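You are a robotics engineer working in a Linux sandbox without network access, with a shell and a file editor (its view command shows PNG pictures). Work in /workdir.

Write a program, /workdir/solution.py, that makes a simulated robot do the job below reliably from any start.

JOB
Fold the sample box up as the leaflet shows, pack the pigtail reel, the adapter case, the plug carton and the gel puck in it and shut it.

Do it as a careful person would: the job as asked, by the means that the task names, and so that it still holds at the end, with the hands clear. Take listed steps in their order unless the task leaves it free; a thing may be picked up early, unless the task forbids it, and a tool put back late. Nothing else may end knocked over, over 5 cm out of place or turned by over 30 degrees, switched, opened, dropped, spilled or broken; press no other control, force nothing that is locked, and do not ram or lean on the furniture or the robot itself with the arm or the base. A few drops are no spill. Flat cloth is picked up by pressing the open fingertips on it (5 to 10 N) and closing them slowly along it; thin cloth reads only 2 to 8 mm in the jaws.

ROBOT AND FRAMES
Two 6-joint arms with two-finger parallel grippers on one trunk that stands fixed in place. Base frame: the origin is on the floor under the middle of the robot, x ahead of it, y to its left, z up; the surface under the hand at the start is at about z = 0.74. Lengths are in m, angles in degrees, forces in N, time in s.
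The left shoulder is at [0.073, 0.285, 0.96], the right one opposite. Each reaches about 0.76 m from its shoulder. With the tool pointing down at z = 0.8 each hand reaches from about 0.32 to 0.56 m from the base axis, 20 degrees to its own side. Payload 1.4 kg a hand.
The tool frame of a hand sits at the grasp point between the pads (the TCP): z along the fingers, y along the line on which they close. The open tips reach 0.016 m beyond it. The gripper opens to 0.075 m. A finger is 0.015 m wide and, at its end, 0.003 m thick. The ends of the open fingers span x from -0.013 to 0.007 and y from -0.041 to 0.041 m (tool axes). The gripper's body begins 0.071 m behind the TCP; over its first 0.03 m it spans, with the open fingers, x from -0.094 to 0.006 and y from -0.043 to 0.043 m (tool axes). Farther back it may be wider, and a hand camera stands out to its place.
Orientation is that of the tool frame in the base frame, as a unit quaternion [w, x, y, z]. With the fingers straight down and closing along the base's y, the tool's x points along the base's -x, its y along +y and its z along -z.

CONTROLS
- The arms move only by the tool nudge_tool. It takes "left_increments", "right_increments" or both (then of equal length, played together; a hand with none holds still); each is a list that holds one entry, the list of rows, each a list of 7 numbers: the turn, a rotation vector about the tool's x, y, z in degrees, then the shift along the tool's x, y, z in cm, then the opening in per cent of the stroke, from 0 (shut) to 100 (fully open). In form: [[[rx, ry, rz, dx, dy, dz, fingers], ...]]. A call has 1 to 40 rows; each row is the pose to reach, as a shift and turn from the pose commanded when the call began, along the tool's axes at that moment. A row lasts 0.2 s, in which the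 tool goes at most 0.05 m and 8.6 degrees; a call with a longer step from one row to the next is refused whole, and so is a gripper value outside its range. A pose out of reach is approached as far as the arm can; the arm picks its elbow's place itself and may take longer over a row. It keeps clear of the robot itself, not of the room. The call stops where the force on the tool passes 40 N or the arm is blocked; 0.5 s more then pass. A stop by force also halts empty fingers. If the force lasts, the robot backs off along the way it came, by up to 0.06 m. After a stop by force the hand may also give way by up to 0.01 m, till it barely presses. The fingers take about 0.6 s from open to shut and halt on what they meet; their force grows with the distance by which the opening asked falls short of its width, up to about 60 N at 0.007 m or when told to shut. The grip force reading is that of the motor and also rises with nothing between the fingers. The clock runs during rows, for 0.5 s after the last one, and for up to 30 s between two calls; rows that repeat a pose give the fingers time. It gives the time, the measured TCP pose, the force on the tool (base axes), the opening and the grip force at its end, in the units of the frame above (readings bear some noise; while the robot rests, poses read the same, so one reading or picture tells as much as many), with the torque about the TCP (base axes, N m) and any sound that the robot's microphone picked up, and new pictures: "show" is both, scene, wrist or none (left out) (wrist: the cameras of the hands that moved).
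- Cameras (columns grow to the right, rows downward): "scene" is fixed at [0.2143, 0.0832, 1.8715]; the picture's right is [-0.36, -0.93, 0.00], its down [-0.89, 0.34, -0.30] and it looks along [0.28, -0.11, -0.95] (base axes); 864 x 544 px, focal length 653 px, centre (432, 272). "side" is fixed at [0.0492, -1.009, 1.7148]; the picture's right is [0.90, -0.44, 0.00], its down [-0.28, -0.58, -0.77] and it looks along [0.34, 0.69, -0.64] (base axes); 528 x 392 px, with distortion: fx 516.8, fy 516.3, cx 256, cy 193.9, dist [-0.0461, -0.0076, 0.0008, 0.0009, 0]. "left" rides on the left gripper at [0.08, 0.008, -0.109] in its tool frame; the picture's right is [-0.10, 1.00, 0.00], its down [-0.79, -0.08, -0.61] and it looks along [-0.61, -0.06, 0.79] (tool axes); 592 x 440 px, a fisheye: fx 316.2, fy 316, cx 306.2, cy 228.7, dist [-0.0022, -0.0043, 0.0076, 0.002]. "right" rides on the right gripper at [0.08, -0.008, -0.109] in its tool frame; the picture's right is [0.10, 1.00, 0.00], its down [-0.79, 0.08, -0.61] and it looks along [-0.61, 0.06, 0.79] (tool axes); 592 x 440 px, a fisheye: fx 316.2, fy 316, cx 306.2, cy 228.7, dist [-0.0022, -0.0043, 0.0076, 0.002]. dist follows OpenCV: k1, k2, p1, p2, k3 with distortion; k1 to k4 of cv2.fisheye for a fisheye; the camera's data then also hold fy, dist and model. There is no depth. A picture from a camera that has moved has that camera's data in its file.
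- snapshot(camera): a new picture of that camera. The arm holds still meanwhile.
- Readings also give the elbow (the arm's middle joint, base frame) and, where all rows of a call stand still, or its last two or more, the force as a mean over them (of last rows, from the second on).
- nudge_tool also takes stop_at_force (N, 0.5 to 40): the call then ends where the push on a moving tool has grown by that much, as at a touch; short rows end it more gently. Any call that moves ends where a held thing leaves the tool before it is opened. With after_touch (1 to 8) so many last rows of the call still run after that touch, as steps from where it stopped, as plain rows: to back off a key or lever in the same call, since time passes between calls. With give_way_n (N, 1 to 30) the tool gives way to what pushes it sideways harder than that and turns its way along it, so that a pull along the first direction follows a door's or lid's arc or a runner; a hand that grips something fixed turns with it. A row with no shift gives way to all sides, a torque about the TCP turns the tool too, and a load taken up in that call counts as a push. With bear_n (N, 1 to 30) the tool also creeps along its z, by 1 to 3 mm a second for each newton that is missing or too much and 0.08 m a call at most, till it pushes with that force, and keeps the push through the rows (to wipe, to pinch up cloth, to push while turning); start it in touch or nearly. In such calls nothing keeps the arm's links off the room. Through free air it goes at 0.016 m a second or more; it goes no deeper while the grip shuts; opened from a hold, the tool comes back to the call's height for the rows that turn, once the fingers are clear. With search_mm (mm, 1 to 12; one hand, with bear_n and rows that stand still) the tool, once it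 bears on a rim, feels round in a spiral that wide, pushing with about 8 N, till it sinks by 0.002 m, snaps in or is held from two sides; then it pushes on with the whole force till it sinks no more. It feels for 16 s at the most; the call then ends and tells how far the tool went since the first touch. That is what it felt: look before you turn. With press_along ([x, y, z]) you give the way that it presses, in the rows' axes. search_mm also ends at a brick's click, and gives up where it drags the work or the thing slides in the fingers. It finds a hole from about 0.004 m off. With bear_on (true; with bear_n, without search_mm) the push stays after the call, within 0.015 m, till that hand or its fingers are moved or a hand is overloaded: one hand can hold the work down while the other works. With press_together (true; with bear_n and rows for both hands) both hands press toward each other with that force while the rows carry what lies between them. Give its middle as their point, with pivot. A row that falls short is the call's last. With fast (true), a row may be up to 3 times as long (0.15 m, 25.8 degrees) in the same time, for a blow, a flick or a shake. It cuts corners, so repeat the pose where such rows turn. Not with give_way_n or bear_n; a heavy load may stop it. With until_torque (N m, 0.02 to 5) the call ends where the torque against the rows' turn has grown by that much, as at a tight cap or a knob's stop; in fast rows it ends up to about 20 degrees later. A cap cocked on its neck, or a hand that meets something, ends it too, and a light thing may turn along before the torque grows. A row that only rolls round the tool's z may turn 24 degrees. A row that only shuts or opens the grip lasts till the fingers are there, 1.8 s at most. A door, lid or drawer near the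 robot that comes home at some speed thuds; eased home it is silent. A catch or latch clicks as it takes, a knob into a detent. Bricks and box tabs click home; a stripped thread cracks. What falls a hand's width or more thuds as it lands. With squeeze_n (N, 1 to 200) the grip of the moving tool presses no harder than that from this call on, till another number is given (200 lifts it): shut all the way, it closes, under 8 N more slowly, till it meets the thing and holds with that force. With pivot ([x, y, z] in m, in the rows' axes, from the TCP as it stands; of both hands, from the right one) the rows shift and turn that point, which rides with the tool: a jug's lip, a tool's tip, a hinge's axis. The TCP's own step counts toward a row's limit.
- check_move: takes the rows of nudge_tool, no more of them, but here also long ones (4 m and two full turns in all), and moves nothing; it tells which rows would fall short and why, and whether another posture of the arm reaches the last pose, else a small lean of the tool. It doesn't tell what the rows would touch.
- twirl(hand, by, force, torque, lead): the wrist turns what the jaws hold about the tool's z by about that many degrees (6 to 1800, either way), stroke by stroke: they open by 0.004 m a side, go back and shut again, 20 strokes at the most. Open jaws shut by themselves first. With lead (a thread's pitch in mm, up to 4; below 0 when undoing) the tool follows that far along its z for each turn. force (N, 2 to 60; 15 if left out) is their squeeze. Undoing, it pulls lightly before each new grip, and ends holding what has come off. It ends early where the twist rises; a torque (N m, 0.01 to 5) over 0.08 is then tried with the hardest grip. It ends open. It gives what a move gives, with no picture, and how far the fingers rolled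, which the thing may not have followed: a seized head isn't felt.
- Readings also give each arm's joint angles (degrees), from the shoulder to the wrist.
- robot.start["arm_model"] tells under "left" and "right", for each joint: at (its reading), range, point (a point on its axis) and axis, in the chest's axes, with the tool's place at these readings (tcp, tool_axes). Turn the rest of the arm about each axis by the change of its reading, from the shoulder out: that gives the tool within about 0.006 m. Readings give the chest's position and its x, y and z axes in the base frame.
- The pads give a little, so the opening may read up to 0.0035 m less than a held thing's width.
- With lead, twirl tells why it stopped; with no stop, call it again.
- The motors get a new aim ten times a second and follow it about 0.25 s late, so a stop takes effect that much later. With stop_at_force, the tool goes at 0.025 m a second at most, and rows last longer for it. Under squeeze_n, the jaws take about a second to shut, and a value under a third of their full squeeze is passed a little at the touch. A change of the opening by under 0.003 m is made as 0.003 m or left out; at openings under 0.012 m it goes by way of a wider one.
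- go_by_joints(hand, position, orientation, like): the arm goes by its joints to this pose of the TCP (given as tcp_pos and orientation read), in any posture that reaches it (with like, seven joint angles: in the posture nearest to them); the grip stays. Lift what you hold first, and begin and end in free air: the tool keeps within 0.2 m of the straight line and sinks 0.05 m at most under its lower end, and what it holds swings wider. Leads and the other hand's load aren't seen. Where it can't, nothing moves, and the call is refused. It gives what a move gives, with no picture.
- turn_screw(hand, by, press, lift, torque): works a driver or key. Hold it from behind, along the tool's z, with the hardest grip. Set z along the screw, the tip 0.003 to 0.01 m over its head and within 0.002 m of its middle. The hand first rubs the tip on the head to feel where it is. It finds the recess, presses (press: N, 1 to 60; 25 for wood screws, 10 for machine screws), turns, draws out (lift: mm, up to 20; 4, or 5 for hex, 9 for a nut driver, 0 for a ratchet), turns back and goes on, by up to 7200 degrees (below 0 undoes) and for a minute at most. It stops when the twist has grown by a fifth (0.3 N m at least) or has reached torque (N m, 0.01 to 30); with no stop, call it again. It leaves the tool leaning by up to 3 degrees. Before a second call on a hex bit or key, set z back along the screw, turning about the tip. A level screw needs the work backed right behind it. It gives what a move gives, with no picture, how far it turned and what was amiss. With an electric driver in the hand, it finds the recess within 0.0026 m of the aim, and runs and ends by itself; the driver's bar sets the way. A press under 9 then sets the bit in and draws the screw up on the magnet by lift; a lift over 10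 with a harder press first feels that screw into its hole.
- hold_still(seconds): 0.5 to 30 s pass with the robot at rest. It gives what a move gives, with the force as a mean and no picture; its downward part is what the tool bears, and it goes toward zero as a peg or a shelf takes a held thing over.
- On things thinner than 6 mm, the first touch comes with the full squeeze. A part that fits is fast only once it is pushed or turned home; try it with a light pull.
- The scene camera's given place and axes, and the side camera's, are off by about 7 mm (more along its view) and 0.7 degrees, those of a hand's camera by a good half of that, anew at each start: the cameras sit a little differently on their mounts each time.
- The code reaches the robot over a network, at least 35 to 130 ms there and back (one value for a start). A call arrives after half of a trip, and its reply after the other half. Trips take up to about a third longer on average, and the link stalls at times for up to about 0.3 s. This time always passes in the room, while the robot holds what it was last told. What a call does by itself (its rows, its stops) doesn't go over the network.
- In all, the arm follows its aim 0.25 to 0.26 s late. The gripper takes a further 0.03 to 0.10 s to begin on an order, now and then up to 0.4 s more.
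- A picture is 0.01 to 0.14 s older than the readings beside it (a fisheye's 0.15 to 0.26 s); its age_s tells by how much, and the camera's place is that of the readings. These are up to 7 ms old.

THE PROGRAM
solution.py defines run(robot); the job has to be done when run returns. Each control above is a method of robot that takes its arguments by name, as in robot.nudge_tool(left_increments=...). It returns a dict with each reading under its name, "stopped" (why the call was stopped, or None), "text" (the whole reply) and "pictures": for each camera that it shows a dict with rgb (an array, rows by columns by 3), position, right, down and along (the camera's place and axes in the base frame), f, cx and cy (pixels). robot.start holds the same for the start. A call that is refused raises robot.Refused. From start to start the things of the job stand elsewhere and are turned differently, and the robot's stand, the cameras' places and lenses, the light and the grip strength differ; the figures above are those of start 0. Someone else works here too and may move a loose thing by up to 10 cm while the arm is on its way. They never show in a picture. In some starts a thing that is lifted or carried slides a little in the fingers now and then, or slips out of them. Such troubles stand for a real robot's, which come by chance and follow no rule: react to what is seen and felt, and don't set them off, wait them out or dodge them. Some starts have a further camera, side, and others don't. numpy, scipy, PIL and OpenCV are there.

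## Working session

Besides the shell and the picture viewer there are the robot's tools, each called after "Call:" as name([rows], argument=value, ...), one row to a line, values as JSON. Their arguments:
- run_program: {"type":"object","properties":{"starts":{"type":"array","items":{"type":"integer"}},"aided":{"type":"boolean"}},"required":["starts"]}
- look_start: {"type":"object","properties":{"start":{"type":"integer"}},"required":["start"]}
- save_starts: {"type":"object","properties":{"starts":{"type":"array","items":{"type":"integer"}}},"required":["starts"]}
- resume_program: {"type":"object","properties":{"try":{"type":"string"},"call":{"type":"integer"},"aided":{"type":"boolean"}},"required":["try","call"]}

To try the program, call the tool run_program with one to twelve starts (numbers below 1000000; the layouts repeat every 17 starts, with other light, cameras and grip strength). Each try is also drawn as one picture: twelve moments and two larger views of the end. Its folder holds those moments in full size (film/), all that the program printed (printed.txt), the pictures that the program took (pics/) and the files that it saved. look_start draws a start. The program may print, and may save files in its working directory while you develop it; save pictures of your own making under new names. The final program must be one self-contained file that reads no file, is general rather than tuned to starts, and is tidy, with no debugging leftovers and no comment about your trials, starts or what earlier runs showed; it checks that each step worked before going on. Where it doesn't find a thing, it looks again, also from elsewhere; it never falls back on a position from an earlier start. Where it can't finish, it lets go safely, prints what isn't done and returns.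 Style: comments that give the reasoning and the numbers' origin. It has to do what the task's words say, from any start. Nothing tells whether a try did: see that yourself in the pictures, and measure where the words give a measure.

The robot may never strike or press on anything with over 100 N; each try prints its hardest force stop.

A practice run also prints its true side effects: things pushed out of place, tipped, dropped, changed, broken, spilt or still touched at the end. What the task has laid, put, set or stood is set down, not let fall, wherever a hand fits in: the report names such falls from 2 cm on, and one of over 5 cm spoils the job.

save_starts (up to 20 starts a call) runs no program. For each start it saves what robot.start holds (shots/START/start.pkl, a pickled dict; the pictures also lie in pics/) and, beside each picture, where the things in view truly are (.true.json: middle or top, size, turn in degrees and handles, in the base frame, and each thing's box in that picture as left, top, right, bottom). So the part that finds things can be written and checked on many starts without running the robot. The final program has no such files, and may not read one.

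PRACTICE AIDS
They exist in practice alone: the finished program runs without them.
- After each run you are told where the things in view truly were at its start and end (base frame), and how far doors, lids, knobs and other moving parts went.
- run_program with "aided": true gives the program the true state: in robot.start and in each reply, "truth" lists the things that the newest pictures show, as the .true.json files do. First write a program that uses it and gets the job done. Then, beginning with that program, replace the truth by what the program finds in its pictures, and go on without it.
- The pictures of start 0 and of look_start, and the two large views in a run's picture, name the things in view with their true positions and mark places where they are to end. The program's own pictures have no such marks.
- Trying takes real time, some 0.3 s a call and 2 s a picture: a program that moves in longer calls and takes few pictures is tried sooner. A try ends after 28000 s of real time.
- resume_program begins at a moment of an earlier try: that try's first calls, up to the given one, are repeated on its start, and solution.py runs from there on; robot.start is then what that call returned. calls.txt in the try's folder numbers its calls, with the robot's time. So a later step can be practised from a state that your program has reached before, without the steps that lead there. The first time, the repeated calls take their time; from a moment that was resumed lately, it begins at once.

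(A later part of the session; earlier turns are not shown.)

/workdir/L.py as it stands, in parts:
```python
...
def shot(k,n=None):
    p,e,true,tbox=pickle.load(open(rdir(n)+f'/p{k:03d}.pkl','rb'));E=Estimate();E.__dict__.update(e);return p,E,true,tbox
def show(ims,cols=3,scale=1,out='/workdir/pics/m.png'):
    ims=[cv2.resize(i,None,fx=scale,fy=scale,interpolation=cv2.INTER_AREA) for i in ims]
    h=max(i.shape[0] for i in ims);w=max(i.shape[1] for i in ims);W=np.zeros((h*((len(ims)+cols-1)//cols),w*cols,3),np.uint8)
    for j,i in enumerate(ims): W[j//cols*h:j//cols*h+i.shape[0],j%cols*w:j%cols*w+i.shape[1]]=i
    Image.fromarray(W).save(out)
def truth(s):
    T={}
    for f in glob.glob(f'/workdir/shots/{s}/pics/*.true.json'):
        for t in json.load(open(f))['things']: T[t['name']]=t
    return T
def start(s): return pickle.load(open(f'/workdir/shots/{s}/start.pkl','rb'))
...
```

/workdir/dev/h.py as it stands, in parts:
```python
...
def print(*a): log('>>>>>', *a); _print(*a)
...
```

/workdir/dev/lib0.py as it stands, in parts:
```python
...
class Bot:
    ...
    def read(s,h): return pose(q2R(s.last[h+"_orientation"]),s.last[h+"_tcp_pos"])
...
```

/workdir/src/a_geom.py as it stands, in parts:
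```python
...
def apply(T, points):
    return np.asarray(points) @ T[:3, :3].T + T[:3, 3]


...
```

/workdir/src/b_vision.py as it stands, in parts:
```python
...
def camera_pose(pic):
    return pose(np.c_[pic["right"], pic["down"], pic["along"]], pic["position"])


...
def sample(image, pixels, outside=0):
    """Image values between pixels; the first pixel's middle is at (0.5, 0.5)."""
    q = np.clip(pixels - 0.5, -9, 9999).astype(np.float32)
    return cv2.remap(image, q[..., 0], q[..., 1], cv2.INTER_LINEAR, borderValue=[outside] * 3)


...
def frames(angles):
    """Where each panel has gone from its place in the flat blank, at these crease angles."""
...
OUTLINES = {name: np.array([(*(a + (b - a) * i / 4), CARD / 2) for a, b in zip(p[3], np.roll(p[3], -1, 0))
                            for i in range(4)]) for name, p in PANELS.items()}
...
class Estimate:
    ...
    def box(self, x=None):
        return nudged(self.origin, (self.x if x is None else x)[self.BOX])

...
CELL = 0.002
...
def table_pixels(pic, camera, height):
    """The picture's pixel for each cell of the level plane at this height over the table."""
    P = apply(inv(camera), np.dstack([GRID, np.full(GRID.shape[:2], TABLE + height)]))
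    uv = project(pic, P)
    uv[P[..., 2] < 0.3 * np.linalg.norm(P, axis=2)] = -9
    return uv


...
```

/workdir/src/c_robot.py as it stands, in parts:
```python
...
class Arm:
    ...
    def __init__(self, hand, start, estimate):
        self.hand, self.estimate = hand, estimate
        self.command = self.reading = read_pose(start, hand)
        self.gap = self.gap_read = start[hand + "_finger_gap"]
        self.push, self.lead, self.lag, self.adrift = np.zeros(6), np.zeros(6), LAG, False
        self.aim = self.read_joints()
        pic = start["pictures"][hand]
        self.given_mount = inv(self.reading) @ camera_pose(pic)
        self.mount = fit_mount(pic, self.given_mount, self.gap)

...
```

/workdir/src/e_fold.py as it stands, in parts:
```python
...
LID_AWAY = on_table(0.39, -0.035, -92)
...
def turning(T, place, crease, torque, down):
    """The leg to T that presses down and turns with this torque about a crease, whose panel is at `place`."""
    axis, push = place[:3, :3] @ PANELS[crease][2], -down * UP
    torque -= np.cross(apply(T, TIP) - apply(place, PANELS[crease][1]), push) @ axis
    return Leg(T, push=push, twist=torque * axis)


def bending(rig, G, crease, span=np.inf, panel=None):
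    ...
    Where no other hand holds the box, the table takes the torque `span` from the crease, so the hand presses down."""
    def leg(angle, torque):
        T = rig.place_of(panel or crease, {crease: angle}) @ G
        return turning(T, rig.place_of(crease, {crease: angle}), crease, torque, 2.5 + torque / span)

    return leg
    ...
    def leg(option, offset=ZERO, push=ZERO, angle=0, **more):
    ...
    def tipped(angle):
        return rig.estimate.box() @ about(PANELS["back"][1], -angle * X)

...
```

View /workdir/pics/m.png

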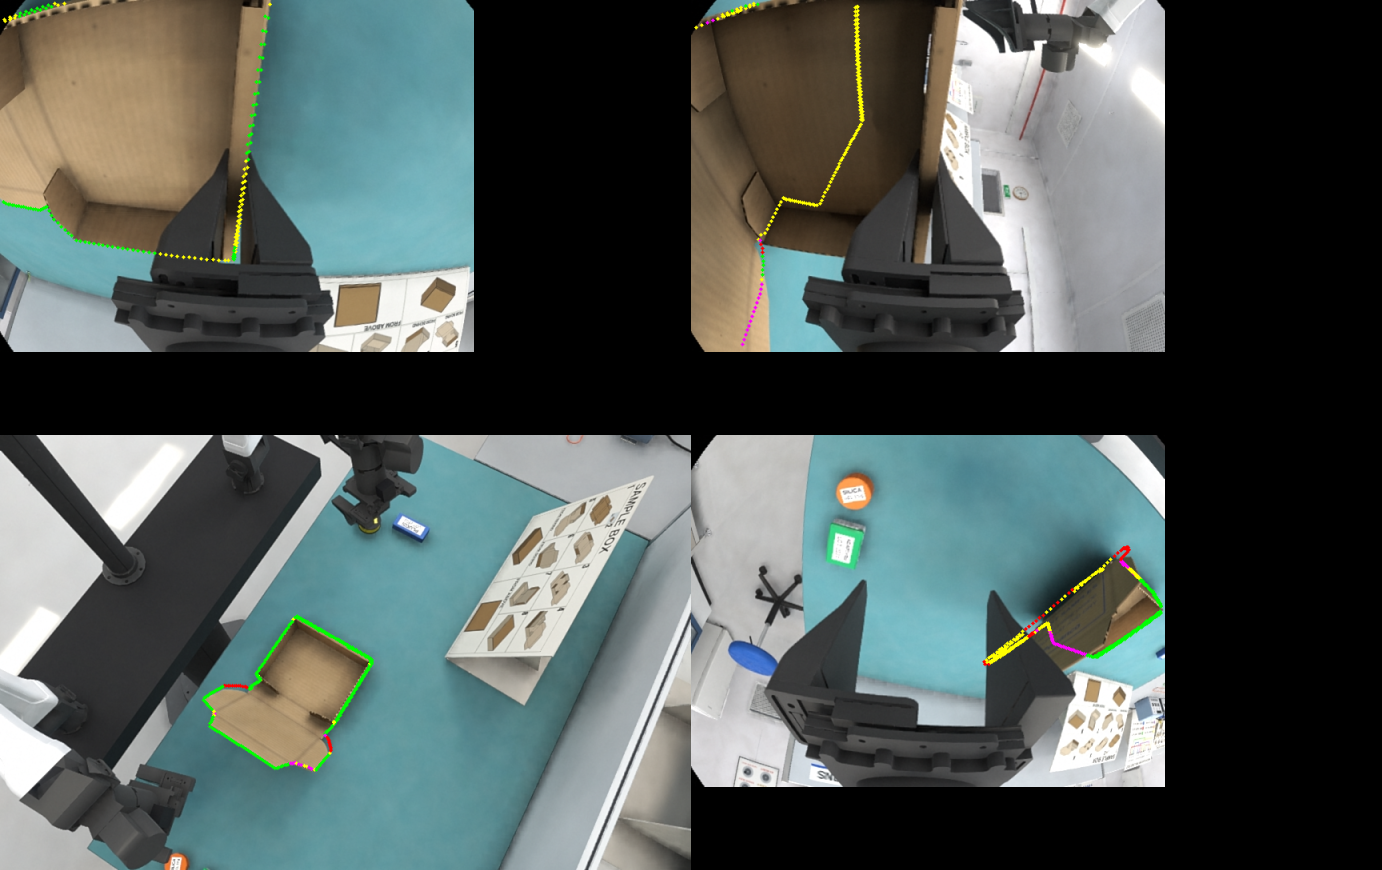

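```bash
cd /workdir && python3 - <<'E'
p='src/e_fold.py'; s=open(p).read()
s=s.replace('''    def leg(angle, torque):
        return turning(tipped(angle) @ grip, rig.estimate.box(), "back", -torque, 1 + 10 * torque)
''','''    def leg(angle, torque):
        """Pressed down so hard, the back wall bears the torque within its own height and spares the lid's crease."""
        return turning(tipped(angle) @ grip, rig.estimate.box(), "back", -torque, 3 + 15 * torque)
''')
open(p,'w').write(s)
E
./mk
```

```text
(no output)
```

Call:
run_program(starts=[4,5,6,7], aided=true)

```text
start 4: the program ran to its end; ended at 310 s after 232 calls; force stops 0; side effects: none; picture: runs/075_start4/film.png
truly, at the start (base frame, m): sample box middle [0.464, -0.121, 0.741], turned 71.0 degrees; pigtail reel middle [0.425, 0.242, 0.75], turned -17.0 degrees; sample box inside top [0.462, -0.12, 0.743], turned 71.0 degrees; adapter case middle [0.39, -0.46, 0.75], turned 81.0 degrees; plug carton middle [0.351, 0.105, 0.749], turned -21.0 degrees; gel puck middle [0.233, -0.296, 0.749], turned -26.0 degrees; sample box right lid wing middle [0.311, 0.041, 0.741], turned to 0.0 degrees (shut 90.0, open 0.0); sample box lid middle [0.281, -0.059, 0.741], turned to 0.0 degrees (shut 90.0, open 0.0); sample box lid flap middle [0.196, -0.03, 0.741], turned to 0.0 degrees (shut 90.0, open 0.0); sample box back wall middle [0.37, -0.089, 0.741], turned to -0.0 degrees (shut 90.0, open 0.0); sample box right back ear middle [0.407, 0.019, 0.741], turned to 0.0 degrees (shut 90.0, open 0.0); sample box left lid wing middle [0.244, -0.156, 0.741], turned to 0.0 degrees (shut 90.0, open 0.0); sample box left back ear middle [0.334, -0.197, 0.741], turned to 0.0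 degrees (shut 90.0, open 0.0); sample box left side middle [0.427, -0.229, 0.741], turned to 0.0 degrees (shut 90.0, open 0.0); sample box right side middle [0.5, -0.012, 0.741], turned to 0.0 degrees (shut 90.0, open 0.0); sample box left front ear middle [0.523, -0.261, 0.741], turned to -0.0 degrees (shut 90.0, open 0.0)
truly, at the end (base frame, m): sample box middle [0.366, -0.049, 0.742], turned -83.0 degrees; pigtail reel middle [0.351, 0.418, 0.75], turned 2.0 degrees; sample box inside top [0.368, -0.049, 0.743], turned -83.0 degrees; adapter case middle [0.39, -0.46, 0.75], turned 81.0 degrees; plug carton middle [0.45, 0.42, 0.749], turned 0.0 degrees; gel puck middle [0.305, -0.433, 0.749], turned -104.0 degrees; sample box right front ear middle [0.279, -0.174, 0.742], turned to 0.0 degrees (shut 90.0, open 0.0); sample box right side middle [0.38, -0.162, 0.741], turned to -0.0 degrees (shut 90.0, open 0.0); sample box right back ear middle [0.478, -0.15, 0.742], turned to -0.0 degrees (shut 90.0, open 0.0); sample box front wall middle [0.268, -0.061, 0.742], turned to 0.0 degrees (shut 90.0, open 0.0); sample box wall top middle [0.242, -0.064, 0.742], turned to 0.2 degrees (shut 90.0, open 0.0); sample box left side middle [0.352, 0.064, 0.742], turned to -0.0 degrees (shut 90.0, open 0.0); sample box inner wall middle [0.217, -0.067, 0.742], turned to 0.0 degrees (shut 90.0, open 0.0); sample box left front ear middle [0.251, 0.052, 0.742], turned to 0.0 degrees (shut 90.0, open 0.0); sample box left back ear middle [0.45, 0.076, 0.742], turned to -0.0 degrees (shut 90.0, open 0.0); sample box right lid wing middle [0.573, -0.129, 0.742], turned to 0.1 degrees (shut 90.0, open 0.0)
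truly, parts that move: sample box right lid wing turns from 90 (shut) to 0 (open) degrees: 0 at the start, 0 to 0.1 on the way, 0.1 at the end; sample box lid turns from 90 (shut) to 0 (open) degrees: 0 at the start, 0 to 0.1 on the way, -0 at the end; sample box lid flap turns from 90 (shut) to 0 (open) degrees: 0 at the start, 0 to 0.1 on the way, 0.1 at the end; sample box back wall turns from 90 (shut) to 0 (open) degrees: -0 at the start, -0.1 to -0 on the way, 0 at the end; sample box right back ear turns from 90 (shut) to 0 (open) degrees: 0 at the start, 0 to 0.1 on the way, -0 at the end; sample box left lid wing turns from 90 (shut) to 0 (open) degrees: 0 at the start, 0 to 0.1 on the way, 0 at the end; sample box left back ear turns from 90 (shut) to 0 (open) degrees: 0 at the start, -0.1 to 0 on the way, -0 at the end; sample box left side turns from 90 (shut) to 0 (open) degrees: 0 at the start, 0 to 0.1 on the way, -0 at the end

start 5: the program ran to its end; ended at 716 s after 534 calls; force stops 0; side effects: none; picture: runs/075_start5/film.png
truly, at the start (base frame, m): sample box middle [0.412, 0.194, 0.741], turned -144.0 degrees; pigtail reel middle [0.535, 0.427, 0.75], turned 171.0 degrees; sample box inside top [0.413, 0.193, 0.743], turned -144.0 degrees; adapter case middle [0.53, -0.156, 0.75], turned 7.0 degrees; plug carton middle [0.399, 0.443, 0.749], turned 179.0 degrees; gel puck middle [0.505, -0.258, 0.749], turned -139.0 degrees; sample box front wall middle [0.353, 0.275, 0.741], turned to -0.0 degrees (shut 90.0, open 0.0); sample box wall top middle [0.338, 0.295, 0.741], turned to -0.0 degrees (shut 90.0, open 0.0); sample box inner wall middle [0.323, 0.316, 0.741], turned to 0.0 degrees (shut 90.0, open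 0.0); sample box right front ear middle [0.259, 0.209, 0.741], turned to -0.0 degrees (shut 90.0, open 0.0); sample box right side middle [0.319, 0.127, 0.741], turned to 0.0 degrees (shut 90.0, open 0.0); sample box left front ear middle [0.444, 0.344, 0.741], turned to -0.0 degrees (shut 90.0, open 0.0); sample box left side middle [0.504, 0.262, 0.741], turned to 0.0 degrees (shut 90.0, open 0.0); sample box back wall middle [0.47, 0.114, 0.741], turned to -0.0 degrees (shut 90.0, open 0.0); sample box right back ear middle [0.378, 0.047, 0.741], turned to 0.0 degrees (shut 90.0, open 0.0); sample box left back ear middle [0.562, 0.182, 0.741], turned to 0.0 degrees (shut 90.0, open 0.0)
truly, at the end (base frame, m): sample box middle [0.384, 0.004, 0.742], turned 179.0 degrees; pigtail reel middle [0.3, 0.405, 0.75], turned 60.0 degrees; sample box inside top [0.384, 0.002, 0.743], turned 179.0 degrees; adapter case middle [0.446, -0.43, 0.75], turned 0.0 degrees; plug carton middle [0.399, 0.443, 0.749], turned 179.0 degrees; gel puck middle [0.361, -0.431, 0.749], turned 116.0 degrees; sample box lid flap middle [0.381, -0.279, 0.742], turned to 0.4 degrees (shut 90.0, open 0.0); sample box right lid wing middle [0.278, -0.191, 0.742], turned to 0.1 degrees (shut 90.0, open 0.0); sample box inner wall middle [0.386, 0.111, 0.805], turned to 28.6 degrees (shut 90.0, open 0.0); sample box lid middle [0.382, -0.189, 0.742], turned to -0.0 degrees (shut 90.0, open 0.0); sample box wall top middle [0.386, 0.11, 0.78], turned to 13.7 degrees (shut 90.0, open 0.0); sample box front wall middle [0.385, 0.095, 0.759], turned to 50.7 degrees (shut 90.0, open 0.0); sample box right front ear middle [0.318, 0.082, 0.768], turned to 80.7 degrees (shut 90.0, open 0.0); sample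 box left lid wing middle [0.486, -0.193, 0.742], turned to 0.1 degrees (shut 90.0, open 0.0); sample box left front ear middle [0.451, 0.08, 0.767], turned to 82.3 degrees (shut 90.0, open 0.0); sample box right back ear middle [0.313, -0.075, 0.767], turned to 76.2 degrees (shut 90.0, open 0.0)
truly, parts that move: sample box front wall turns from 90 (shut) to 0 (open) degrees: -0 at the start, -0 to 92.4 on the way, 50.7 at the end; sample box wall top turns from 90 (shut) to 0 (open) degrees: -0 at the start, -7.6 to 80.9 on the way, 13.7 at the end; sample box inner wall turns from 90 (shut) to 0 (open) degrees: 0 at the start, 0 to 35.5 on the way, 28.6 at the end; sample box right front ear turns from 90 (shut) to 0 (open) degrees: -0 at the start, -16.5 to 139.9 on the way, 80.7 at the end; sample box right side turns from 90 (shut) to 0 (open) degrees: 0 at the start, 0 to 142 on the way, 81.6 at the end; sample box left front ear turns from 90 (shut) to 0 (open) degrees: -0 at the start, -17.8 to 140.7 on the way, 82.3 at the end; sample box left side turns from 90 (shut) to 0 (open) degrees: 0 at the start, 0 to 142.5 on the way, 83.9 at the end; sample box back wall turns from 90 (shut) to 0 (open) degrees: -0 at the start, -4.5 to 2.7 on the way, 0 at the end
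While rolling the front wall over: the inner wall has slipped from the fingers.
While rolling the front wall over: the box isn't as it was last seen.
While rolling the front wall over: the box isn't as it was last seen.
While rolling the front wall over: the box isn't as it was last seen.

start 6: the program ran to its end; ended at 880 s after 633 calls; force stops 0; side effects: none; picture: runs/075_start6/film.png
truly, at the start (base frame, m): sample box middle [0.4, 0.058, 0.741], turned -121.0 degrees; pigtail reel middle [0.659, 0.159, 0.75], turned -14.0 degrees; sample box inside top [0.401, 0.057, 0.743], turned -121.0 degrees; adapter case middle [0.545, -0.333, 0.75], turned -127.0 degrees; plug carton middle [0.336, 0.41, 0.749], turned 129.0 degrees; gel puck middle [0.447, -0.267, 0.749], turned 93.0 degrees; sample box left front ear middle [0.372, 0.208, 0.741], turned to -0.0 degrees (shut 90.0, open 0.0); sample box front wall middle [0.315, 0.109, 0.741], turned to -0.0 degrees (shut 90.0, open 0.0); sample box wall top middle [0.293, 0.122, 0.741], turned to -0.0 degrees (shut 90.0, open 0.0); sample box inner wall middle [0.271, 0.136, 0.741], turned to -0.0 degrees (shut 90.0, open 0.0); sample box left side middle [0.459, 0.155, 0.741], turned to 0.0 degrees (shut 90.0, open 0.0); sample box right side middle [0.34, -0.04, 0.741], turned to 0.0 degrees (shut 90.0, open 0.0); sample box right front ear middle [0.253, 0.013, 0.741], turned to -0.0 degrees (shut 90.0, open 0.0); sample box left back ear middle [0.543, 0.104, 0.741], turned to 0.0 degrees (shut 90.0, open 0.0); sample box back wall middle [0.485, 0.006, 0.741], turned to -0.0 degrees (shut 90.0, open 0.0); sample box right back ear middle [0.425, -0.091, 0.741], turned to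 0.0 degrees (shut 90.0, open 0.0)
truly, at the end (base frame, m): sample box middle [0.42, 0.076, 0.741], turned -176.0 degrees; pigtail reel middle [0.42, 0.427, 0.75], turned 14.0 degrees; sample box inside top [0.42, 0.074, 0.743], turned -176.0 degrees; adapter case middle [0.355, -0.424, 0.75], turned -180.0 degrees; plug carton middle [0.336, 0.41, 0.749], turned 129.0 degrees; gel puck middle [0.463, -0.427, 0.749], turned 126.0 degrees; sample box wall top middle [0.413, 0.178, 0.781], turned to 50.6 degrees (shut 90.0, open 0.0); sample box lid flap middle [0.434, -0.123, 0.905], turned to 0.5 degrees (shut 90.0, open 0.0); sample box inner wall middle [0.415, 0.156, 0.789], turned to 63.3 degrees (shut 90.0, open 0.0); sample box right front ear middle [0.35, 0.147, 0.767], turned to 83.4 degrees (shut 90.0, open 0.0); sample box front wall middle [0.414, 0.166, 0.76], turned to 53.0 degrees (shut 90.0, open 0.0); sample box right lid wing middle [0.327, -0.084, 0.832], turned to 0.7 degrees (shut 90.0, open 0.0); sample box left front ear middle [0.48, 0.156, 0.767], turned to 83.4 degrees (shut 90.0, open 0.0); sample box lid middle [0.431, -0.075, 0.829], turned to 20.1 degrees (shut 90.0, open 0.0); sample box right side middle [0.327, 0.069, 0.764], turned to 84.7 degrees (shut 90.0, open 0.0); sample box left lid wing middle [0.535, -0.069, 0.832], turned to 0.4 degrees (shut 90.0, open 0.0)
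truly, parts that move: sample box left front ear turns from 90 (shut) to 0 (open) degrees: -0 at the start, -17.7 to 139.9 on the way, 83.4 at the end; sample box front wall turns from 90 (shut) to 0 (open) degrees: -0 at the start, -0 to 91.8 on the way, 53 at the end; sample box wall top turns from 90 (shut) to 0 (open) degrees: -0 at the start, -0.1 to 91.5 on the way, 50.6 at the end; sample box inner wall turns from 90 (shut) to 0 (open) degrees: -0 at the start, -0.3 to 110.2 on the way, 63.3 at the end; sample box left side turns from 90 (shut) to 0 (open) degrees: 0 at the start, 0 to 142.5 on the way, 84.7 at the end; sample box right side turns from 90 (shut) to 0 (open) degrees: 0 at the start, 0 to 142.1 on the way, 84.7 at the end; sample box right front ear turns from 90 (shut) to 0 (open) degrees: -0 at the start, -16.7 to 140 on the way, 83.4 at the end; sample box left back ear turns from 90 (shut) to 0 (open) degrees: 0 at the start, -20.3 to 132.6 on the way, 81.5 at the end
While folding the wings and the flap in: the box isn't as it was last seen.
While folding the wings and the flap in: the box isn't as it was last seen.
While folding the wings and the flap in: the box isn't as it was last seen.
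While folding the wings and the flap in: the box isn't as it was last seen.

start 7: the program ran to its end; ended at 1254 s after 921 calls; force stops 0; side effects: none; picture: runs/075_start7/film.png
truly, at the start (base frame, m): sample box middle [0.366, -0.05, 0.741], turned -63.0 degrees; pigtail reel middle [0.508, 0.291, 0.75], turned -121.0 degrees; sample box inside top [0.368, -0.049, 0.743], turned -63.0 degrees; adapter case middle [0.547, -0.228, 0.75], turned 85.0 degrees; plug carton middle [0.42, 0.207, 0.749], turned 70.0 degrees; gel puck middle [0.293, -0.284, 0.749], turned 16.0 degrees; sample box left side middle [0.314, 0.052, 0.741], turned to 0.0 degrees (shut 90.0, open 0.0); sample box left back ear middle [0.402, 0.096, 0.741], turned to 0.0 degrees (shut 90.0, open 0.0); sample box left front ear middle [0.224, 0.005, 0.741], turned to 0.0 degrees (shut 90.0, open 0.0); sample box back wall middle [0.455, -0.005, 0.741], turned to 0.0 degrees (shut 90.0, open 0.0); sample box left lid wing middle [0.494, 0.132, 0.741], turned to 0.0 degrees (shut 90.0, open 0.0); sample box front wall middle [0.278, -0.095, 0.741], turned to 0.0 degrees (shut 90.0, open 0.0); sample box wall top middle [0.255, -0.107, 0.741], turned to 0.0 degrees (shut 90.0, open 0.0); sample box right front ear middle [0.327, -0.198, 0.741], turned to 0.0 degrees (shut 90.0, open 0.0); sample box inner wall middle [0.232, -0.118, 0.741], turned to 0.0 degrees (shut 90.0, open 0.0); sample box right side middle [0.418, -0.152, 0.741], turned to -0.0 degrees (shut 90.0, open 0.0)
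truly, at the end (base frame, m): sample box middle [0.425, 0.032, 0.741], turned 180.0 degrees; pigtail reel middle [0.384, 0.062, 0.753], turned -122.0 degrees; sample box inside top [0.425, 0.031, 0.743], turned 180.0 degrees; adapter case middle [0.457, 0.059, 0.753], turned 0.0 degrees; plug carton middle [0.396, -0.001, 0.752], turned 179.0 degrees; gel puck middle [0.46, 0.0, 0.752], turned -33.0 degrees; sample box right front ear middle [0.362, 0.106, 0.764], turned to 89.6 degrees (shut 90.0, open 0.0); sample box wall top middle [0.425, 0.106, 0.787], turned to 77.7 degrees (shut 90.0, open 0.0); sample box front wall middle [0.425, 0.109, 0.764], turned to 89.5 degrees (shut 90.0, open 0.0); sample box inner wall middle [0.425, 0.102, 0.766], turned to 101.2 degrees (shut 90.0, open 0.0); sample box lid flap middle [0.425, 0.097, 0.765], turned to 85.6 degrees (shut 90.0, open 0.0); sample box left front ear middle [0.488, 0.105, 0.764], turned to 89.6 degrees (shut 90.0, open 0.0); sample box right side middle [0.333, 0.033, 0.764], turned to 89.4 degrees (shut 90.0, open 0.0); sample box right lid wing middle [0.337, 0.028, 0.767], turned to 87.6 degrees (shut 90.0, open 0.0); sample box right back ear middle [0.358, -0.041, 0.764], turned to 89.7 degrees (shut 90.0, open 0.0); sample box lid middle [0.424, 0.025, 0.785], turned to 94.1 degrees (shut 90.0, open 0.0)
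truly, parts that move: sample box left side turns from 90 (shut) to 0 (open) degrees: 0 at the start, 0 to 145 on the way, 89.4 at the end; sample box left back ear turns from 90 (shut) to 0 (open) degrees: 0 at the start, -26.9 to 133.2 on the way, 89.5 at the end; sample box left front ear turns from 90 (shut) to 0 (open) degrees: 0 at the start, -24.6 to 139.1 on the way, 89.6 at the end; sample box back wall turns from 90 (shut) to 0 (open) degrees: 0 at the start, -6.5 to 90.6 on the way, 87.1 at the end; sample box left lid wing turns from 90 (shut) to 0 (open) degrees: 0 at the start, -6.1 to 149.8 on the way, 87.6 at the end; sample box front wall turns from 90 (shut) to 0 (open) degrees: 0 at the start, 0 to 91.9 on the way, 89.5 at the end; sample box wall top turns from 90 (shut) to 0 (open) degrees: 0 at the start, 0 to 98.3 on the way, 77.7 at the end; sample box right front ear turns from 90 (shut) to 0 (open) degrees: 0 at the start, -23.9 to 139.8 on the way, 89.6 at the end
While rolling the front wall over: the tabs haven't clicked into their slots.
While folding the wings and the flap in: the box isn't as it was last seen.
While folding the wings and the flap in: a pose is out of the right hand's reach.
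While packing: stopped in row 10 (left hand): the held thing left the tool; the commanded pose is now the measured one.
```

```bash
cd /workdir && ./summ 4 24
```

```text
## 075_start4 clear_table call 49 t=79
clear_table [232] <run_path>.Trouble: laying the blank straight hasn't worked
lack lines 
## 075_start5 front_curled call 421 t=577
front_curled [460] >>>>> While rolling the front wall over: the inner wall has slipped from the fingers.
front_curled [477] >>>>> While rolling the front wall over: the box isn't as it was last seen.
front_curled [496] >>>>> While rolling the front wall over: the box isn't as it was last seen.
front_curled [520] >>>>> While rolling the front wall over: the box isn't as it was last seen.
front_curled [534] <run_path>.Trouble: rolling the front wall over hasn't worked
lack lines 
## 075_start6 back_up call 484 t=672
 [13] [13] adapter case has moved: [0.571, -0.27, 0.75] -129.0 0 err [-1.  1.] r tip[254 325  49] miss[-3  0 -1][0 0 0] g71.9/
front_curled [457] !! anchor [ 0.4  1.6 -0.3  0.1 -0.   0.4]: box 0.389 0.034 1 y-178 t0 e[ 1 -3 -1]-1 front=90/90 top=80/82 inner=99/98 S+=89/89 E+-=90/90 S-=89/8
front_rolled [477] !! anchor [-0.1  1.6 -0.4  0.3 -0.1 -0.2]: box 0.393 0.034 0 y-179 t0 e[-4  0  0]0 inner=103/98 back=37/36 E++=84/78 E-+=84/77
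back_up [502] >>>>> While folding the wings and the flap in: the box isn't as it was last seen.
back_up [540] >>>>> While folding the wings and the flap in: the box isn't as it was last seen.
back_up [575] >>>>> While folding the wings and the flap in: the box isn't as it was last seen.
back_up [613] >>>>> While folding the wings and the flap in: the box isn't as it was last seen.
back_up [633] <run_path>.Trouble: folding the wings and the flap in hasn't worked
lack lines 
## 075_start7 lid_shut call 921 t=1254
clear_table [88] !! anchor [ 0.5 -0.3  1.7 -1.4  0.1  0.1]: box 0.385 -0.043 1 y-87 t0 e[ 5  8 -1]-5 
front_curled [505] >>>>> While rolling the front wall over: the tabs haven't clicked into their slots.
front_curled [558] !! anchor [-1.2  1.8  0.1 -0.6 -0.9 -1.8]: box 0.378 0.013 0 y180 t0 e[8 8 0]1 top=80/82 inner=99/98 S+=89/89 E+-=90/90 S-=89/89 E--=90/90
front_curled [560] !! anchor [-0.   1.7  0.1 -0.7 -0.9 -0.1]: box 0.378 0.013 0 y180 t0 e[8 8 0]1 
front_curled [561] !! anchor [-0.   1.7  0.1 -0.7 -0.9 -0.1]: box 0.378 0.013 0 y180 t0 e[8 8 0]1 
back_up [605] >>>>> While folding the wings and the flap in: the box isn't as it was last seen.
back_up [672] >>>>> While folding the wings and the flap in: a pose is out of the right hand's reach.
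back_up [724] near 34mm crease_over go
edges_in [765] >>>>> While packing: stopped in row 10 (left hand): the held thing left the tool; the commanded pose is now the measured
lack lines 
```

```bash
cd /workdir && ./lgf 49 240 4 200 | grep -v "^\[[0-9]*\] look" | head -40
```

```text
[66] slid: l tip[179  57   3] miss[ 4  2 -1][ 0 -1  0] g0.0/0 F[ 0  7 12] r tip[-195   56    1] miss[-1  3 -3][0 1 0] g0.0/11 F[ 0 -4  7] e[33 37 -1]47 
[73] survey: 299/8 288/1 271/2 e[ 9 -2 -1]-1 
[99] slid: l tip[ 63 232   4] miss[4 4 0][ 1 -1  0] g0.0/19 F[ 0  5 11] r tip[ -78 -112    1] miss[-2  1 -3][0 0 0] g0.0/0 F[ 2 -2  5] e[ 62 -20  -1]50 
[106] survey: 298/4 191/2 242/0 e[ 9 -4 -1]-0 
[121] slid: l tip[-11 224   4] miss[3 1 0][ 1 -1  0] g0.2/1 F[-7  2 10] r tip[   6 -148    2] miss[-4 -4 -2][-1  0  1] g0.2/1 F[ 3 -3  4] e[ 33 -10  -1]26 
[128] survey: 271/7 163/0 260/0 e[ 9 -3 -1]-1 
[143] slid: l tip[-107  223    3] miss[-3  1 -1][0 1 0] g0.0/40 F[-5 -6  9] r tip[-47 -74   3] miss[-2 -4 -1][-1  0  0] g0.0/18 F[ 2 -3  6] e[  5 -91  -1]29 
[150] survey: 271/6 166/0 211/2 e[11 -5 -1]-1 
[165] slid: l tip[-115  111    2] miss[  0 -16  -2][-3  0  0] g0.0/40 F[ 0 -8 12] r tip[111  95   2] miss[ 3  1 -2][0 0 0] g0.0/0 F[ 3  3 10] e[11 -5 -1]-1 
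[172] survey: 274/4 182/0 221/2 e[11 -5 -1]-1 
[187] slid: l tip[-116  120    2] miss[ 0 -6 -2][-2  0  0] g0.0/40 F[-2 -9 10] r tip[111  95   2] miss[ 3  0 -2][ 0 -1  0] g0.0/15 F[2 1 9] e[11 -5 -1]-1 
[194] survey: 273/4 166/0 218/1 e[11 -5 -1]-1 
[206] slid: l tip[-117  121    2] miss[-1 -5 -2][-2  0  0] g0.0/11 F[ 0 -8 11] r tip[111  94   2] miss[ 3  0 -2][0 0 0] g0.0/0 F[ 2  1 10] e[11 -5 -1]-1 
[213] survey: 275/4 169/0 220/3 e[11 -5 -1]-1 
[225] slid: l tip[-117  119    2] miss[-1 -7 -2][-2  0  0] g0.0/11 F[ 0 -7 10] r tip[111  94   2] miss[ 3  0 -2][ 0 -1  0] g0.0/0 F[ 4  1 11] e[11 -5 -1]-1 
[232] survey: 273/7 166/0 218/1 e[11 -5 -1]-1 
Traceback (most recent call last):
  File "solution.py", line 2206, in stages
    for n, f in fs: f(rig); rig.mark(n)
                    ~^^^^^
  File "solution.py", line 2019, in lay_out
    until(rig, "laying the blank straight", lambda: slide_blank(rig, LID_AWAY), lambda: is_at(rig, LID_AWAY), tries=8)
    ~~~~~^^^^^^^^^^^^^^^^^^^^^^^^^^^^^^^^^^^^^^^^^^^^^^^^^^^^^^^^^^^^^^^^^^^^^^^^^^^^^^^^^^^^^^^^^^^^^^^^^^^^^^^^^^^^^
  File "solution.py", line 1006, in until
    raise Trouble(f"{what} hasn't worked")
<run_path>.Trouble: laying the blank straight hasn't worked
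```

```bash
cd /workdir && ./lgf 385 480 3 200
```

```text
[387] pinched: l tip[  6 -93 104] miss[-1 -1 -2][-1  1  0] g2.2/55 F[0 0 0] box 0.392 0.007 76 y-180 t14 e[ -1  23 -76]1 front=2/0
[393] held: l tip[  4 -73  31] miss[-4  1 -2][0 1 0] g2.2/55 F[ 1 -1  3] e[-3 12  0]1 front=92/30 S+=80/83 E+-=103/84 S-=81/83 E--=104/84
[400] survey: 322/3 272/0 287/0 e[ 0 10 -1]1 front=51/52 S+=80/79 E+-=81/83 S-=81/82 E--=81/84
=== mark front_up call 401 t=547
[404] look left 270/8 l tip[  14 -150   91] miss[-1 -1  0][0 0 0] g40.0/0 F[0 0 0] e[ 0  9 -1]1 
[407] look left 271/7 l tip[  16 -145   86] miss[ 0 -1  0][0 0 0] g40.0/0 F[ 0 -1  1] e[ 0  9 -1]1 
[410] pinched: l tip[  -2 -106   39] miss[-2 -1  1][0 0 0] g2.2/55 F[ 2 -1  0] e[-2  9 -1]1 
[413] held: l tip[   0 -104   36] miss[-1  4  2][1 0 0] g2.6/28 F[ 1 -2  5] e[-3 10 -1]1 top=81/0 inner=6/0
[420] survey: 320/2 299/1 290/0 e[ 0 11 -1]1 front=44/45 top=46/47 inner=2/0
=== mark front_curled call 421 t=577
[424] look right 105/4 r tip[-1 64 29] miss[ 1  1 -2][0 0 0] g0.0/42 F[0 0 1] e[ 0 11 -1]1 S+=80/80
[427] look right 108/4 r tip[ 0 63 31] miss[ 0  2 -2][ 0  0 -1] g0.0/42 F[-1 -1 -1] e[ 0 11 -1]1 
[431] look left 128/0 l tip[ -4 -95  46] miss[ 0 -1  0][0 0 0] g74.6/0 F[ 0 -1  1] e[ 0 10  0]1 
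[434] look left 134/0 l tip[ -2 -90  47] miss[-1  0  0][0 0 0] g74.6/0 F[2 0 1] e[ 0 10  0]1 
[437] roll 56: l tip[  2 -56  56] miss[ 1  1 -2][0 0 0] g74.7/1 F[ 0 -4  1] e[ 0 10  0]1 front=90/45 S+=79/80 E+-=96/83 E--=95/84
[439] roll 55: l tip[  2 -68  49] miss[ 2 -6  1][-1 -1  0] g58.2/14 F[ 3 -9  5] e[ 0 10  0]1 front=69/45 top=70/47 inner=6/0 S+=80/80 E+-=84/83 E--=85/84
[441] roll 45: l tip[  2 -65  45] miss[ 1 -6  1][-1 -1  0] g55.0/10 F[ 0 -7  5] e[ 0 10  0]1 top=81/47 inner=8/0 E+-=90/83 E--=90/84
[442] !! stopped in row 5 (left hand): the held thing left the tool; the commanded pose is now the measured one ['stopped in row 5 (left hand): the held thing left the tool; the commanded pose is now 
[444] roll 33: l tip[  2 -66  32] miss[ 1 -9 -5][-3  1  0] g48.2/2 F[ 0 -3  1] e[ 0 11  0]1 front=60/45 top=40/47 inner=33/0 S+=84/80 E+-=84/83 S-=84/81 E--=84/84
[445] !! stopped in row 3 (left hand): the held thing left the tool; the commanded pose is now the measured one ['stopped in row 3 (left hand): the held thing left the tool; the commanded pose is now 
[447] roll 23: l tip[  6 -65  13] miss[  6  -7 -18][-3  0 -1] g42.4/0 F[ 1 -1  0] e[ 0 10  0]1 top=36/47 inner=28/0
[449] roll 13: l tip[  5 -64   4] miss[  5  -6 -20][-2  0 -1] g39.5/0 F[ 1 -3  0] e[ 0 10  0]1 front=68/45 S+=82/80
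[451] roll 4: l tip[  6 -62   4] miss[  6   0 -14][ 0 -1 -1] g33.8/5 F[ 3 -3  1] e[ 0 10  0]1 front=80/45 top=29/47 E+-=88/83 S-=82/81 E--=88/84
[452] !! stopped in row 4 (left hand): the held thing left the tool; the commanded pose is now the measured one ['stopped in row 4 (left hand): the held thing left the tool; the commanded pose is now 
[454] roll -2: l tip[  6 -65  10] miss[ 6  0 -5][ 0 -1  0] g25.4/3 F[ 2 -5  2] e[ 0 11  0]1 front=87/45 top=18/47 inner=25/0 E+-=89/83 E--=89/84
[455] !! stopped in row 4 (left hand): the held thing left the tool; the commanded pose is now the measured one ['stopped in row 4 (left hand): the held thing left the tool; the commanded pose is now 
[460] squeezed: l tip[  3 -73  18] miss[3 0 3][0 0 0] g2.4/29 F[ 4 -4  3] e[-1 10  0]2 front=92/45 top=-7/47 inner=14/0 E+-=102/83 E--=103/84
>>>>> While rolling the front wall over: the inner wall has slipped from the fingers.
[474] survey: 328/2 258/2 278/4 e[ 0 10 -1]1 front=52/44 top=14/53 inner=29/-2 E+-=81/83 E--=81/84
[477] look right 82/42 r tip[ 3 63 29] miss[ 4  0 -3][1 0 0] g0.0/21 F[0 1 1] e[ 0 10 -1]1 
>>>>> While rolling the front wall over: the box isn't as it was last seen.
```

```bash
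cd /workdir && ls runs/075_start4/p22* runs/075_start4/p23*; python3 - <<'E'
exec(open('L.py').read())
ims=[]
for k in (125,147,229):
    try:
        p,E,true,tbox=shot(k,'075_start4'); print(k,'hand' in p, tbox['centre'],tbox['yaw']); ims.append(p['rgb'][60:500,180:700])
    except Exception as e: print(k,e)
show(ims,3,0.9)
E
```

```text
runs/075_start4/p225.pkl
runs/075_start4/p229.pkl
runs/075_start4/p231.pkl
runs/075_start4/p232.pkl
125 False [0.362, -0.136, 0.742] -53.0
147 False [0.366, -0.049, 0.742] -83.0
229 False [0.366, -0.049, 0.742] -83.0
```

View /workdir/pics/m.png

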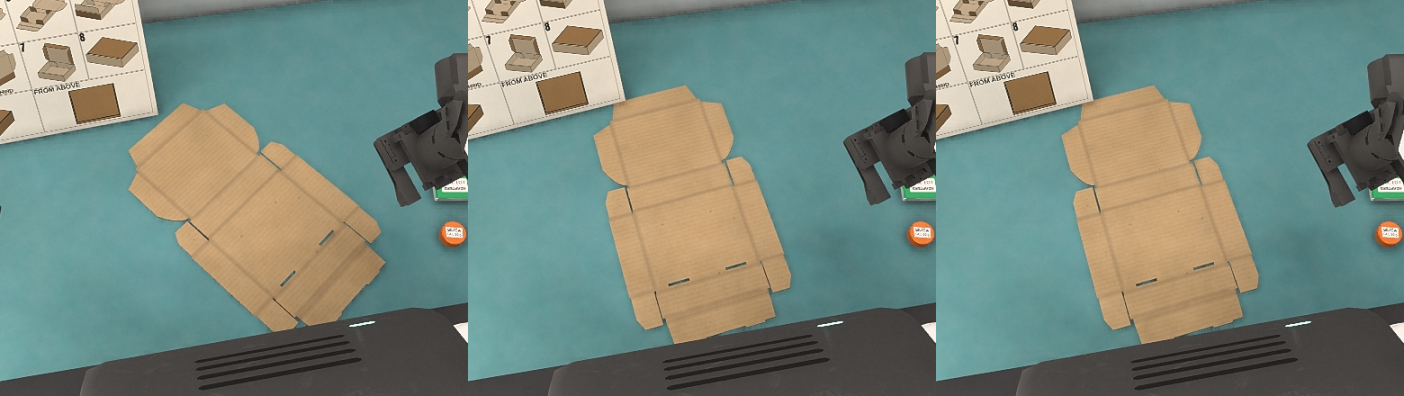

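```bash
cd /workdir && ls shots | tr '\n' ' '; python3 - <<'E'
exec(open('L.py').read())
print(list(truth(4).keys()))
ims=[]
for s in range(17):
    st=start(s); p=dict(st['pictures']['scene']); cam=camera_pose(p)
    im=sample(p['rgb'],table_pixels(p,cam,0))[::-1,::-1].copy()
    def px(x,y): return (int((0.66-y)/CELL),int((0.9-x)/CELL))
    for name,F in frames({}).items():
        P=apply(LID_AWAY@F,OUTLINES[name]); cv2.polylines(im,[np.int32([px(*q[:2]) for q in P])],True,(255,0,0),1)
    for y in (0,0.1,0.2): cv2.line(im,px(0.5,y),px(0.9,y),(0,0,255),1)
    for x in (0.6,0.7): cv2.line(im,px(x,-0.2),px(x,0.5),(0,0,255),1)
    im=im[20:260,60:520]; cv2.putText(im,str(s),(5,20),0,0.8,(255,0,255),2); ims.append(im)
show(ims,4,0.85)
E
```

```text
0 1 10 11 12 13 14 15 16 2 3 4 5 6 7 8 9 ['sample box', 'pigtail reel', 'sample box inside', 'adapter case', 'plug carton', 'gel puck', 'sample box right lid wing', 'sample box lid', 'sample box lid flap', 'sample box back wall', 'sample box right back ear', 'sample box left lid wing', 'sample box left back ear', 'sample box left side', 'sample box right side', 'sample box left front ear']
```

View /workdir/pics/m.png

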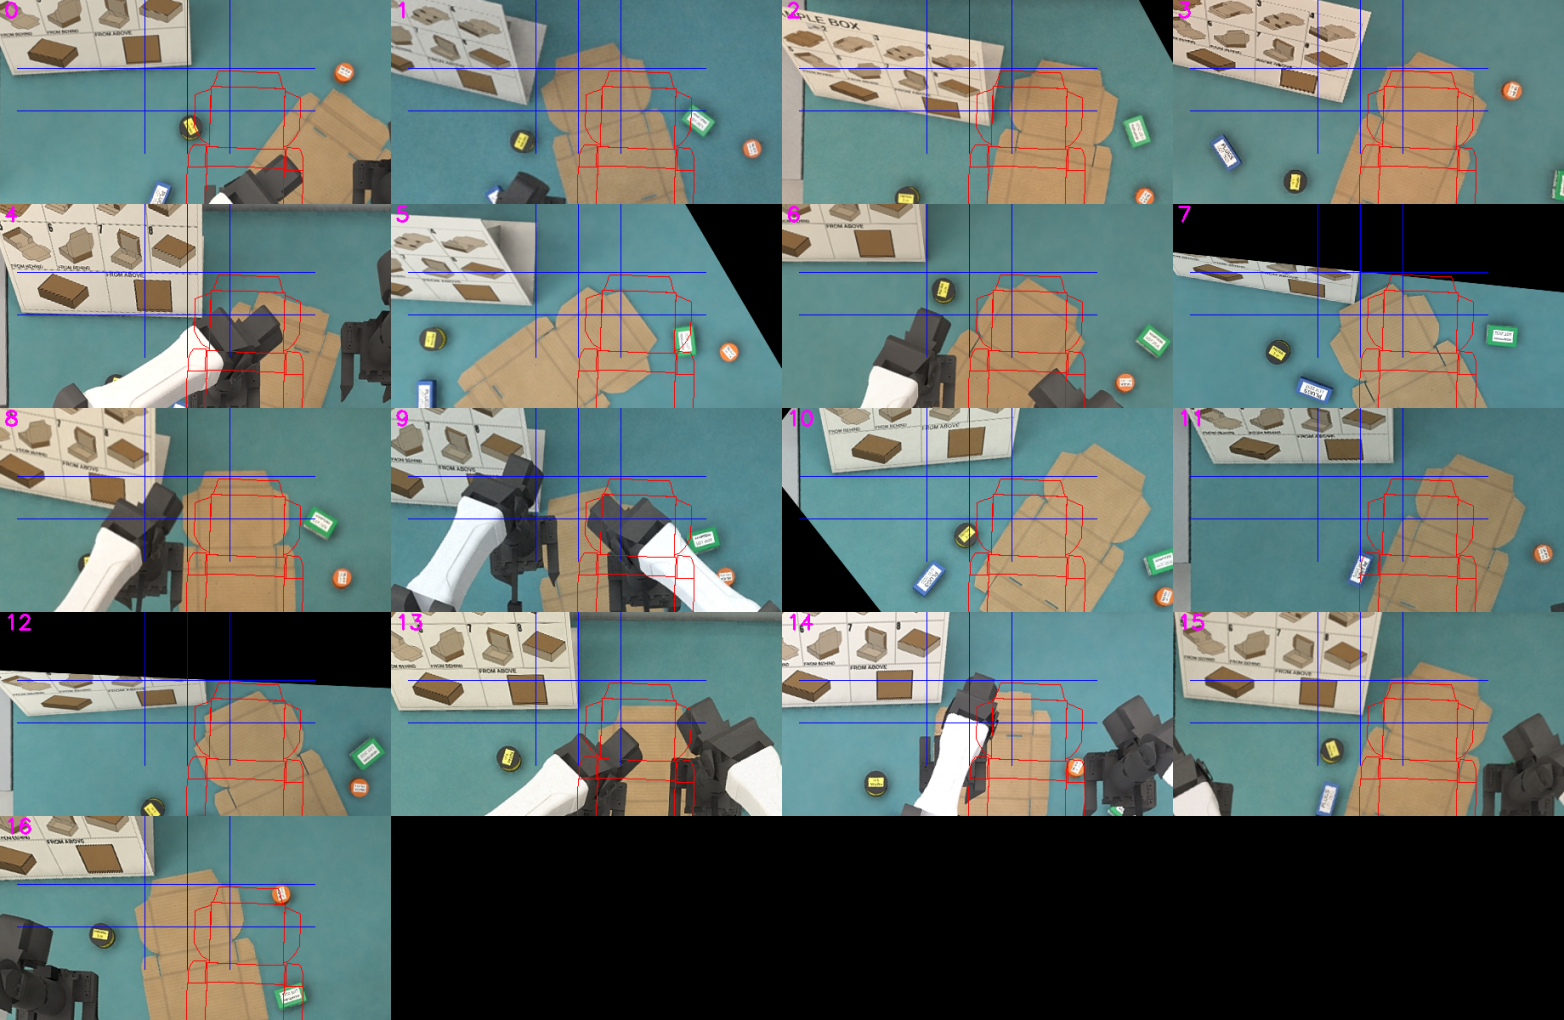

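```bash
cd /workdir && cat dry.py | head -50; cat src/a_geom.py | sed -n 1,150p
```

```text
# python3 dry.py : plays solution.py from resume.txt on a make-believe robot, to catch reach errors
import os,sys; os.makedirs('/tmp/dry',exist_ok=True); os.chdir('/tmp/dry'); open('log.txt','w').close()
exec(open('/workdir/solution.py').read())
def call(self,control,**a):
    self.n+=1
    for h,arm in self.arms.items():
        arm.reading=tool_at(h,arm.aim); arm.gap_read=arm.gap or 0.0025
        if h+"_increments" in a:
            self.rows=getattr(self,"rows",0)+len(a[h+"_increments"][0])
    return dict(self.reply,stopped=None,text="")
DevRig.call=call; DevRig.picture=lambda self,*a:None; DevRig.look=lambda self,c:dict.fromkeys(PANELS,30)
DevRig.mark=lambda self,n:log("mark",n,self.n,self.rows)
_e=easiest
def easiest(hand,options,poses_of,cost=lambda o:0):
    try: r=_e(hand,options,poses_of,cost)
    except Trouble:
        b=max(options,key=lambda o:ease(hand,poses_of(o))); log("best",b,[(round(ease(hand,[T])),np.round(joints(hand,T)[0]).astype(int).tolist()) for T in poses_of(b)]); raise
    log("easiest",hand,r,round(ease(hand,poses_of(r)))); return r
exec(open('/workdir/dryx.py').read())
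class R: start={"time":9}
run(R); print("".join(l for l in open('log.txt') if not l.startswith("["))[-3000:])
import copy
import re
from collections import namedtuple
from contextlib import suppress

import cv2
import numpy as np
from scipy.spatial.transform import Rotation

# ---------------------------------------------------------------- geometry
# Lengths are in m, angles in degrees, poses are 4 x 4 matrices.

TABLE = 0.74
HANDS = ("left", "right")
OTHER = {"left": "right", "right": "left"}
SIDE = {"left": 1, "right": -1}  # the sign of y at that hand's shoulder
X, Y, UP = np.eye(3)
ZERO = np.zeros(3)


def sin(a):
    return np.sin(np.radians(a))


def cos(a):
    return np.cos(np.radians(a))


def unit(v):
    return np.asarray(v, float) / np.linalg.norm(v)


def wrap(a, period=360):
    return (a + period / 2) % period - period / 2


def turn(vector):
    """Rotation matrix of a rotation vector."""
    return cv2.Rodrigues(np.radians(np.asarray(vector, float)))[0]


def turn_of(R):
    return np.degrees(Rotation.from_matrix(R[:3, :3]).as_rotvec())


def pose(R=np.eye(3), p=ZERO):
    T = np.eye(4)
    T[:3, :3], T[:3, 3] = R, p
    return T


def shift(p):
    return pose(p=p)


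def inv(T):
    return pose(T[:3, :3].T, -T[:3, :3].T @ T[:3, 3])


def apply(T, points):
    return np.asarray(points) @ T[:3, :3].T + T[:3, 3]


def about(point, vector):
    """The motion that turns by a rotation vector about a point."""
    R = turn(vector)
    return pose(R, point - R @ point)


def on_table(x, y, yaw):
    return pose(turn(yaw * UP), [x, y, TABLE])


def yaw_of(T):
    return np.degrees(np.arctan2(T[1, 0], T[0, 0]))


def between(A, B, t):
    return pose(A[:3, :3] @ turn(t * turn_of(inv(A) @ B)), (1 - t) * A[:3, 3] + t * B[:3, 3])


# ---------------------------------------------------------------- the arms
# Link lengths and joint ranges are those of robot.start["arm_model"], in closed form.

LOW = np.array([-148, -88, 2, -88, 2, -118.0])
HIGH = np.array([173, 118, 175, 88, 178, 118.0])
UPPER, FORE, KINK, NECK = 0.264, 0.2523, 13.76, 0.074
WRIST = np.array([-0.044, 0, -0.1664])  # where the last two axes meet, in the tool frame
TIP = np.array([0.001, 0, 0.016])  # the middle of the fingers' ends
STROKE = 0.075


def shoulder(hand):
    return np.array([0.06, 0.3 * SIDE[hand], 0.96])


def links(hand, q):
    """Shoulder, elbow, forearm's end, wrist, the axes of the neck between them, tool pose."""
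    s = -SIDE[hand]
    A = turn(s * q[0] * UP)
    S = shoulder(hand) + 0.02 * A[:, 0]
    E = S + UPPER * A @ turn(q[1] * Y)[:, 2]
    F = E + FORE * A @ turn((q[1] + q[2] - KINK) * Y)[:, 2]
    N = A @ turn((q[1] + q[2] + q[3]) * Y)
    W = F + NECK * N[:, 2]
    R = N @ turn(s * (q[4] - 90) * X) @ turn(s * q[5] * UP)
    return S, E, F, W, N, pose(R, W - R @ WRIST)


def tool_at(hand, q):
    return links(hand, q)[-1]


def joints(hand, T):
    """Joint angles for a tool pose, and how far the tightest is from its limit (< 0: out of reach)."""
    s = -SIDE[hand]
    W = apply(T, WRIST) - shoulder(hand)
    az = np.arctan2(W[1], W[0])
    M = turn(-np.degrees(az) * UP) @ T[:3, :3]
    pitch = np.arctan2(M[0, 2], M[2, 2]) % (2 * np.pi)
    r = np.hypot(W[0], W[1]) - 0.02 - NECK * np.sin(pitch)
    z = W[2] - NECK * np.cos(pitch)
    d = np.hypot(r, z)
    bend = np.arccos(np.clip((d * d - UPPER**2 - FORE**2) / (2 * UPPER * FORE), -1, 1))
    q2 = np.arctan2(r, z) - np.arctan2(FORE * np.sin(bend), UPPER + FORE * np.cos(bend))
    q3 = bend + np.radians(KINK)
    q5 = np.pi / 2 + s * np.arcsin(np.clip(-M[1, 2], -1, 1))
    q = np.degrees([s * az, q2, q3, pitch - q2 - q3, q5, s * np.arctan2(M[1, 0], M[1, 1])])
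    return q, min((q - LOW).min(), (HIGH - q).min(), (UPPER + FORE - d) * 1000)


def torques(hand, q, point, push):
    """Joint torques that make a point of the tool push with this force and torque (six numbers)."""
    s = -SIDE[hand]
    S, E, F, W, N, T = links(hand, q)
    axes = np.array([s * UP, N[:, 1], N[:, 1], N[:, 1], s * N[:, 0], s * T[:3, 2]])
    return np.cross(axes, apply(T, point) - [shoulder(hand), S, E, F, W, W]) @ push[:3] + axes @ push[3:]


def finger(side, gap):
    """The end of one finger's pad, in the tool frame."""
    return TIP + side * gap / 2 * Y


def tool(z, camera, place, point=TIP):
    """The tool pose with the fingers along z, the camera towards `camera` and `point` at `place`."""
    z = unit(z)
    x = unit(camera - z * (z @ camera))
    R = np.c_[x, np.cross(z, x), z]
    return pose(R, place - R @ point)
```

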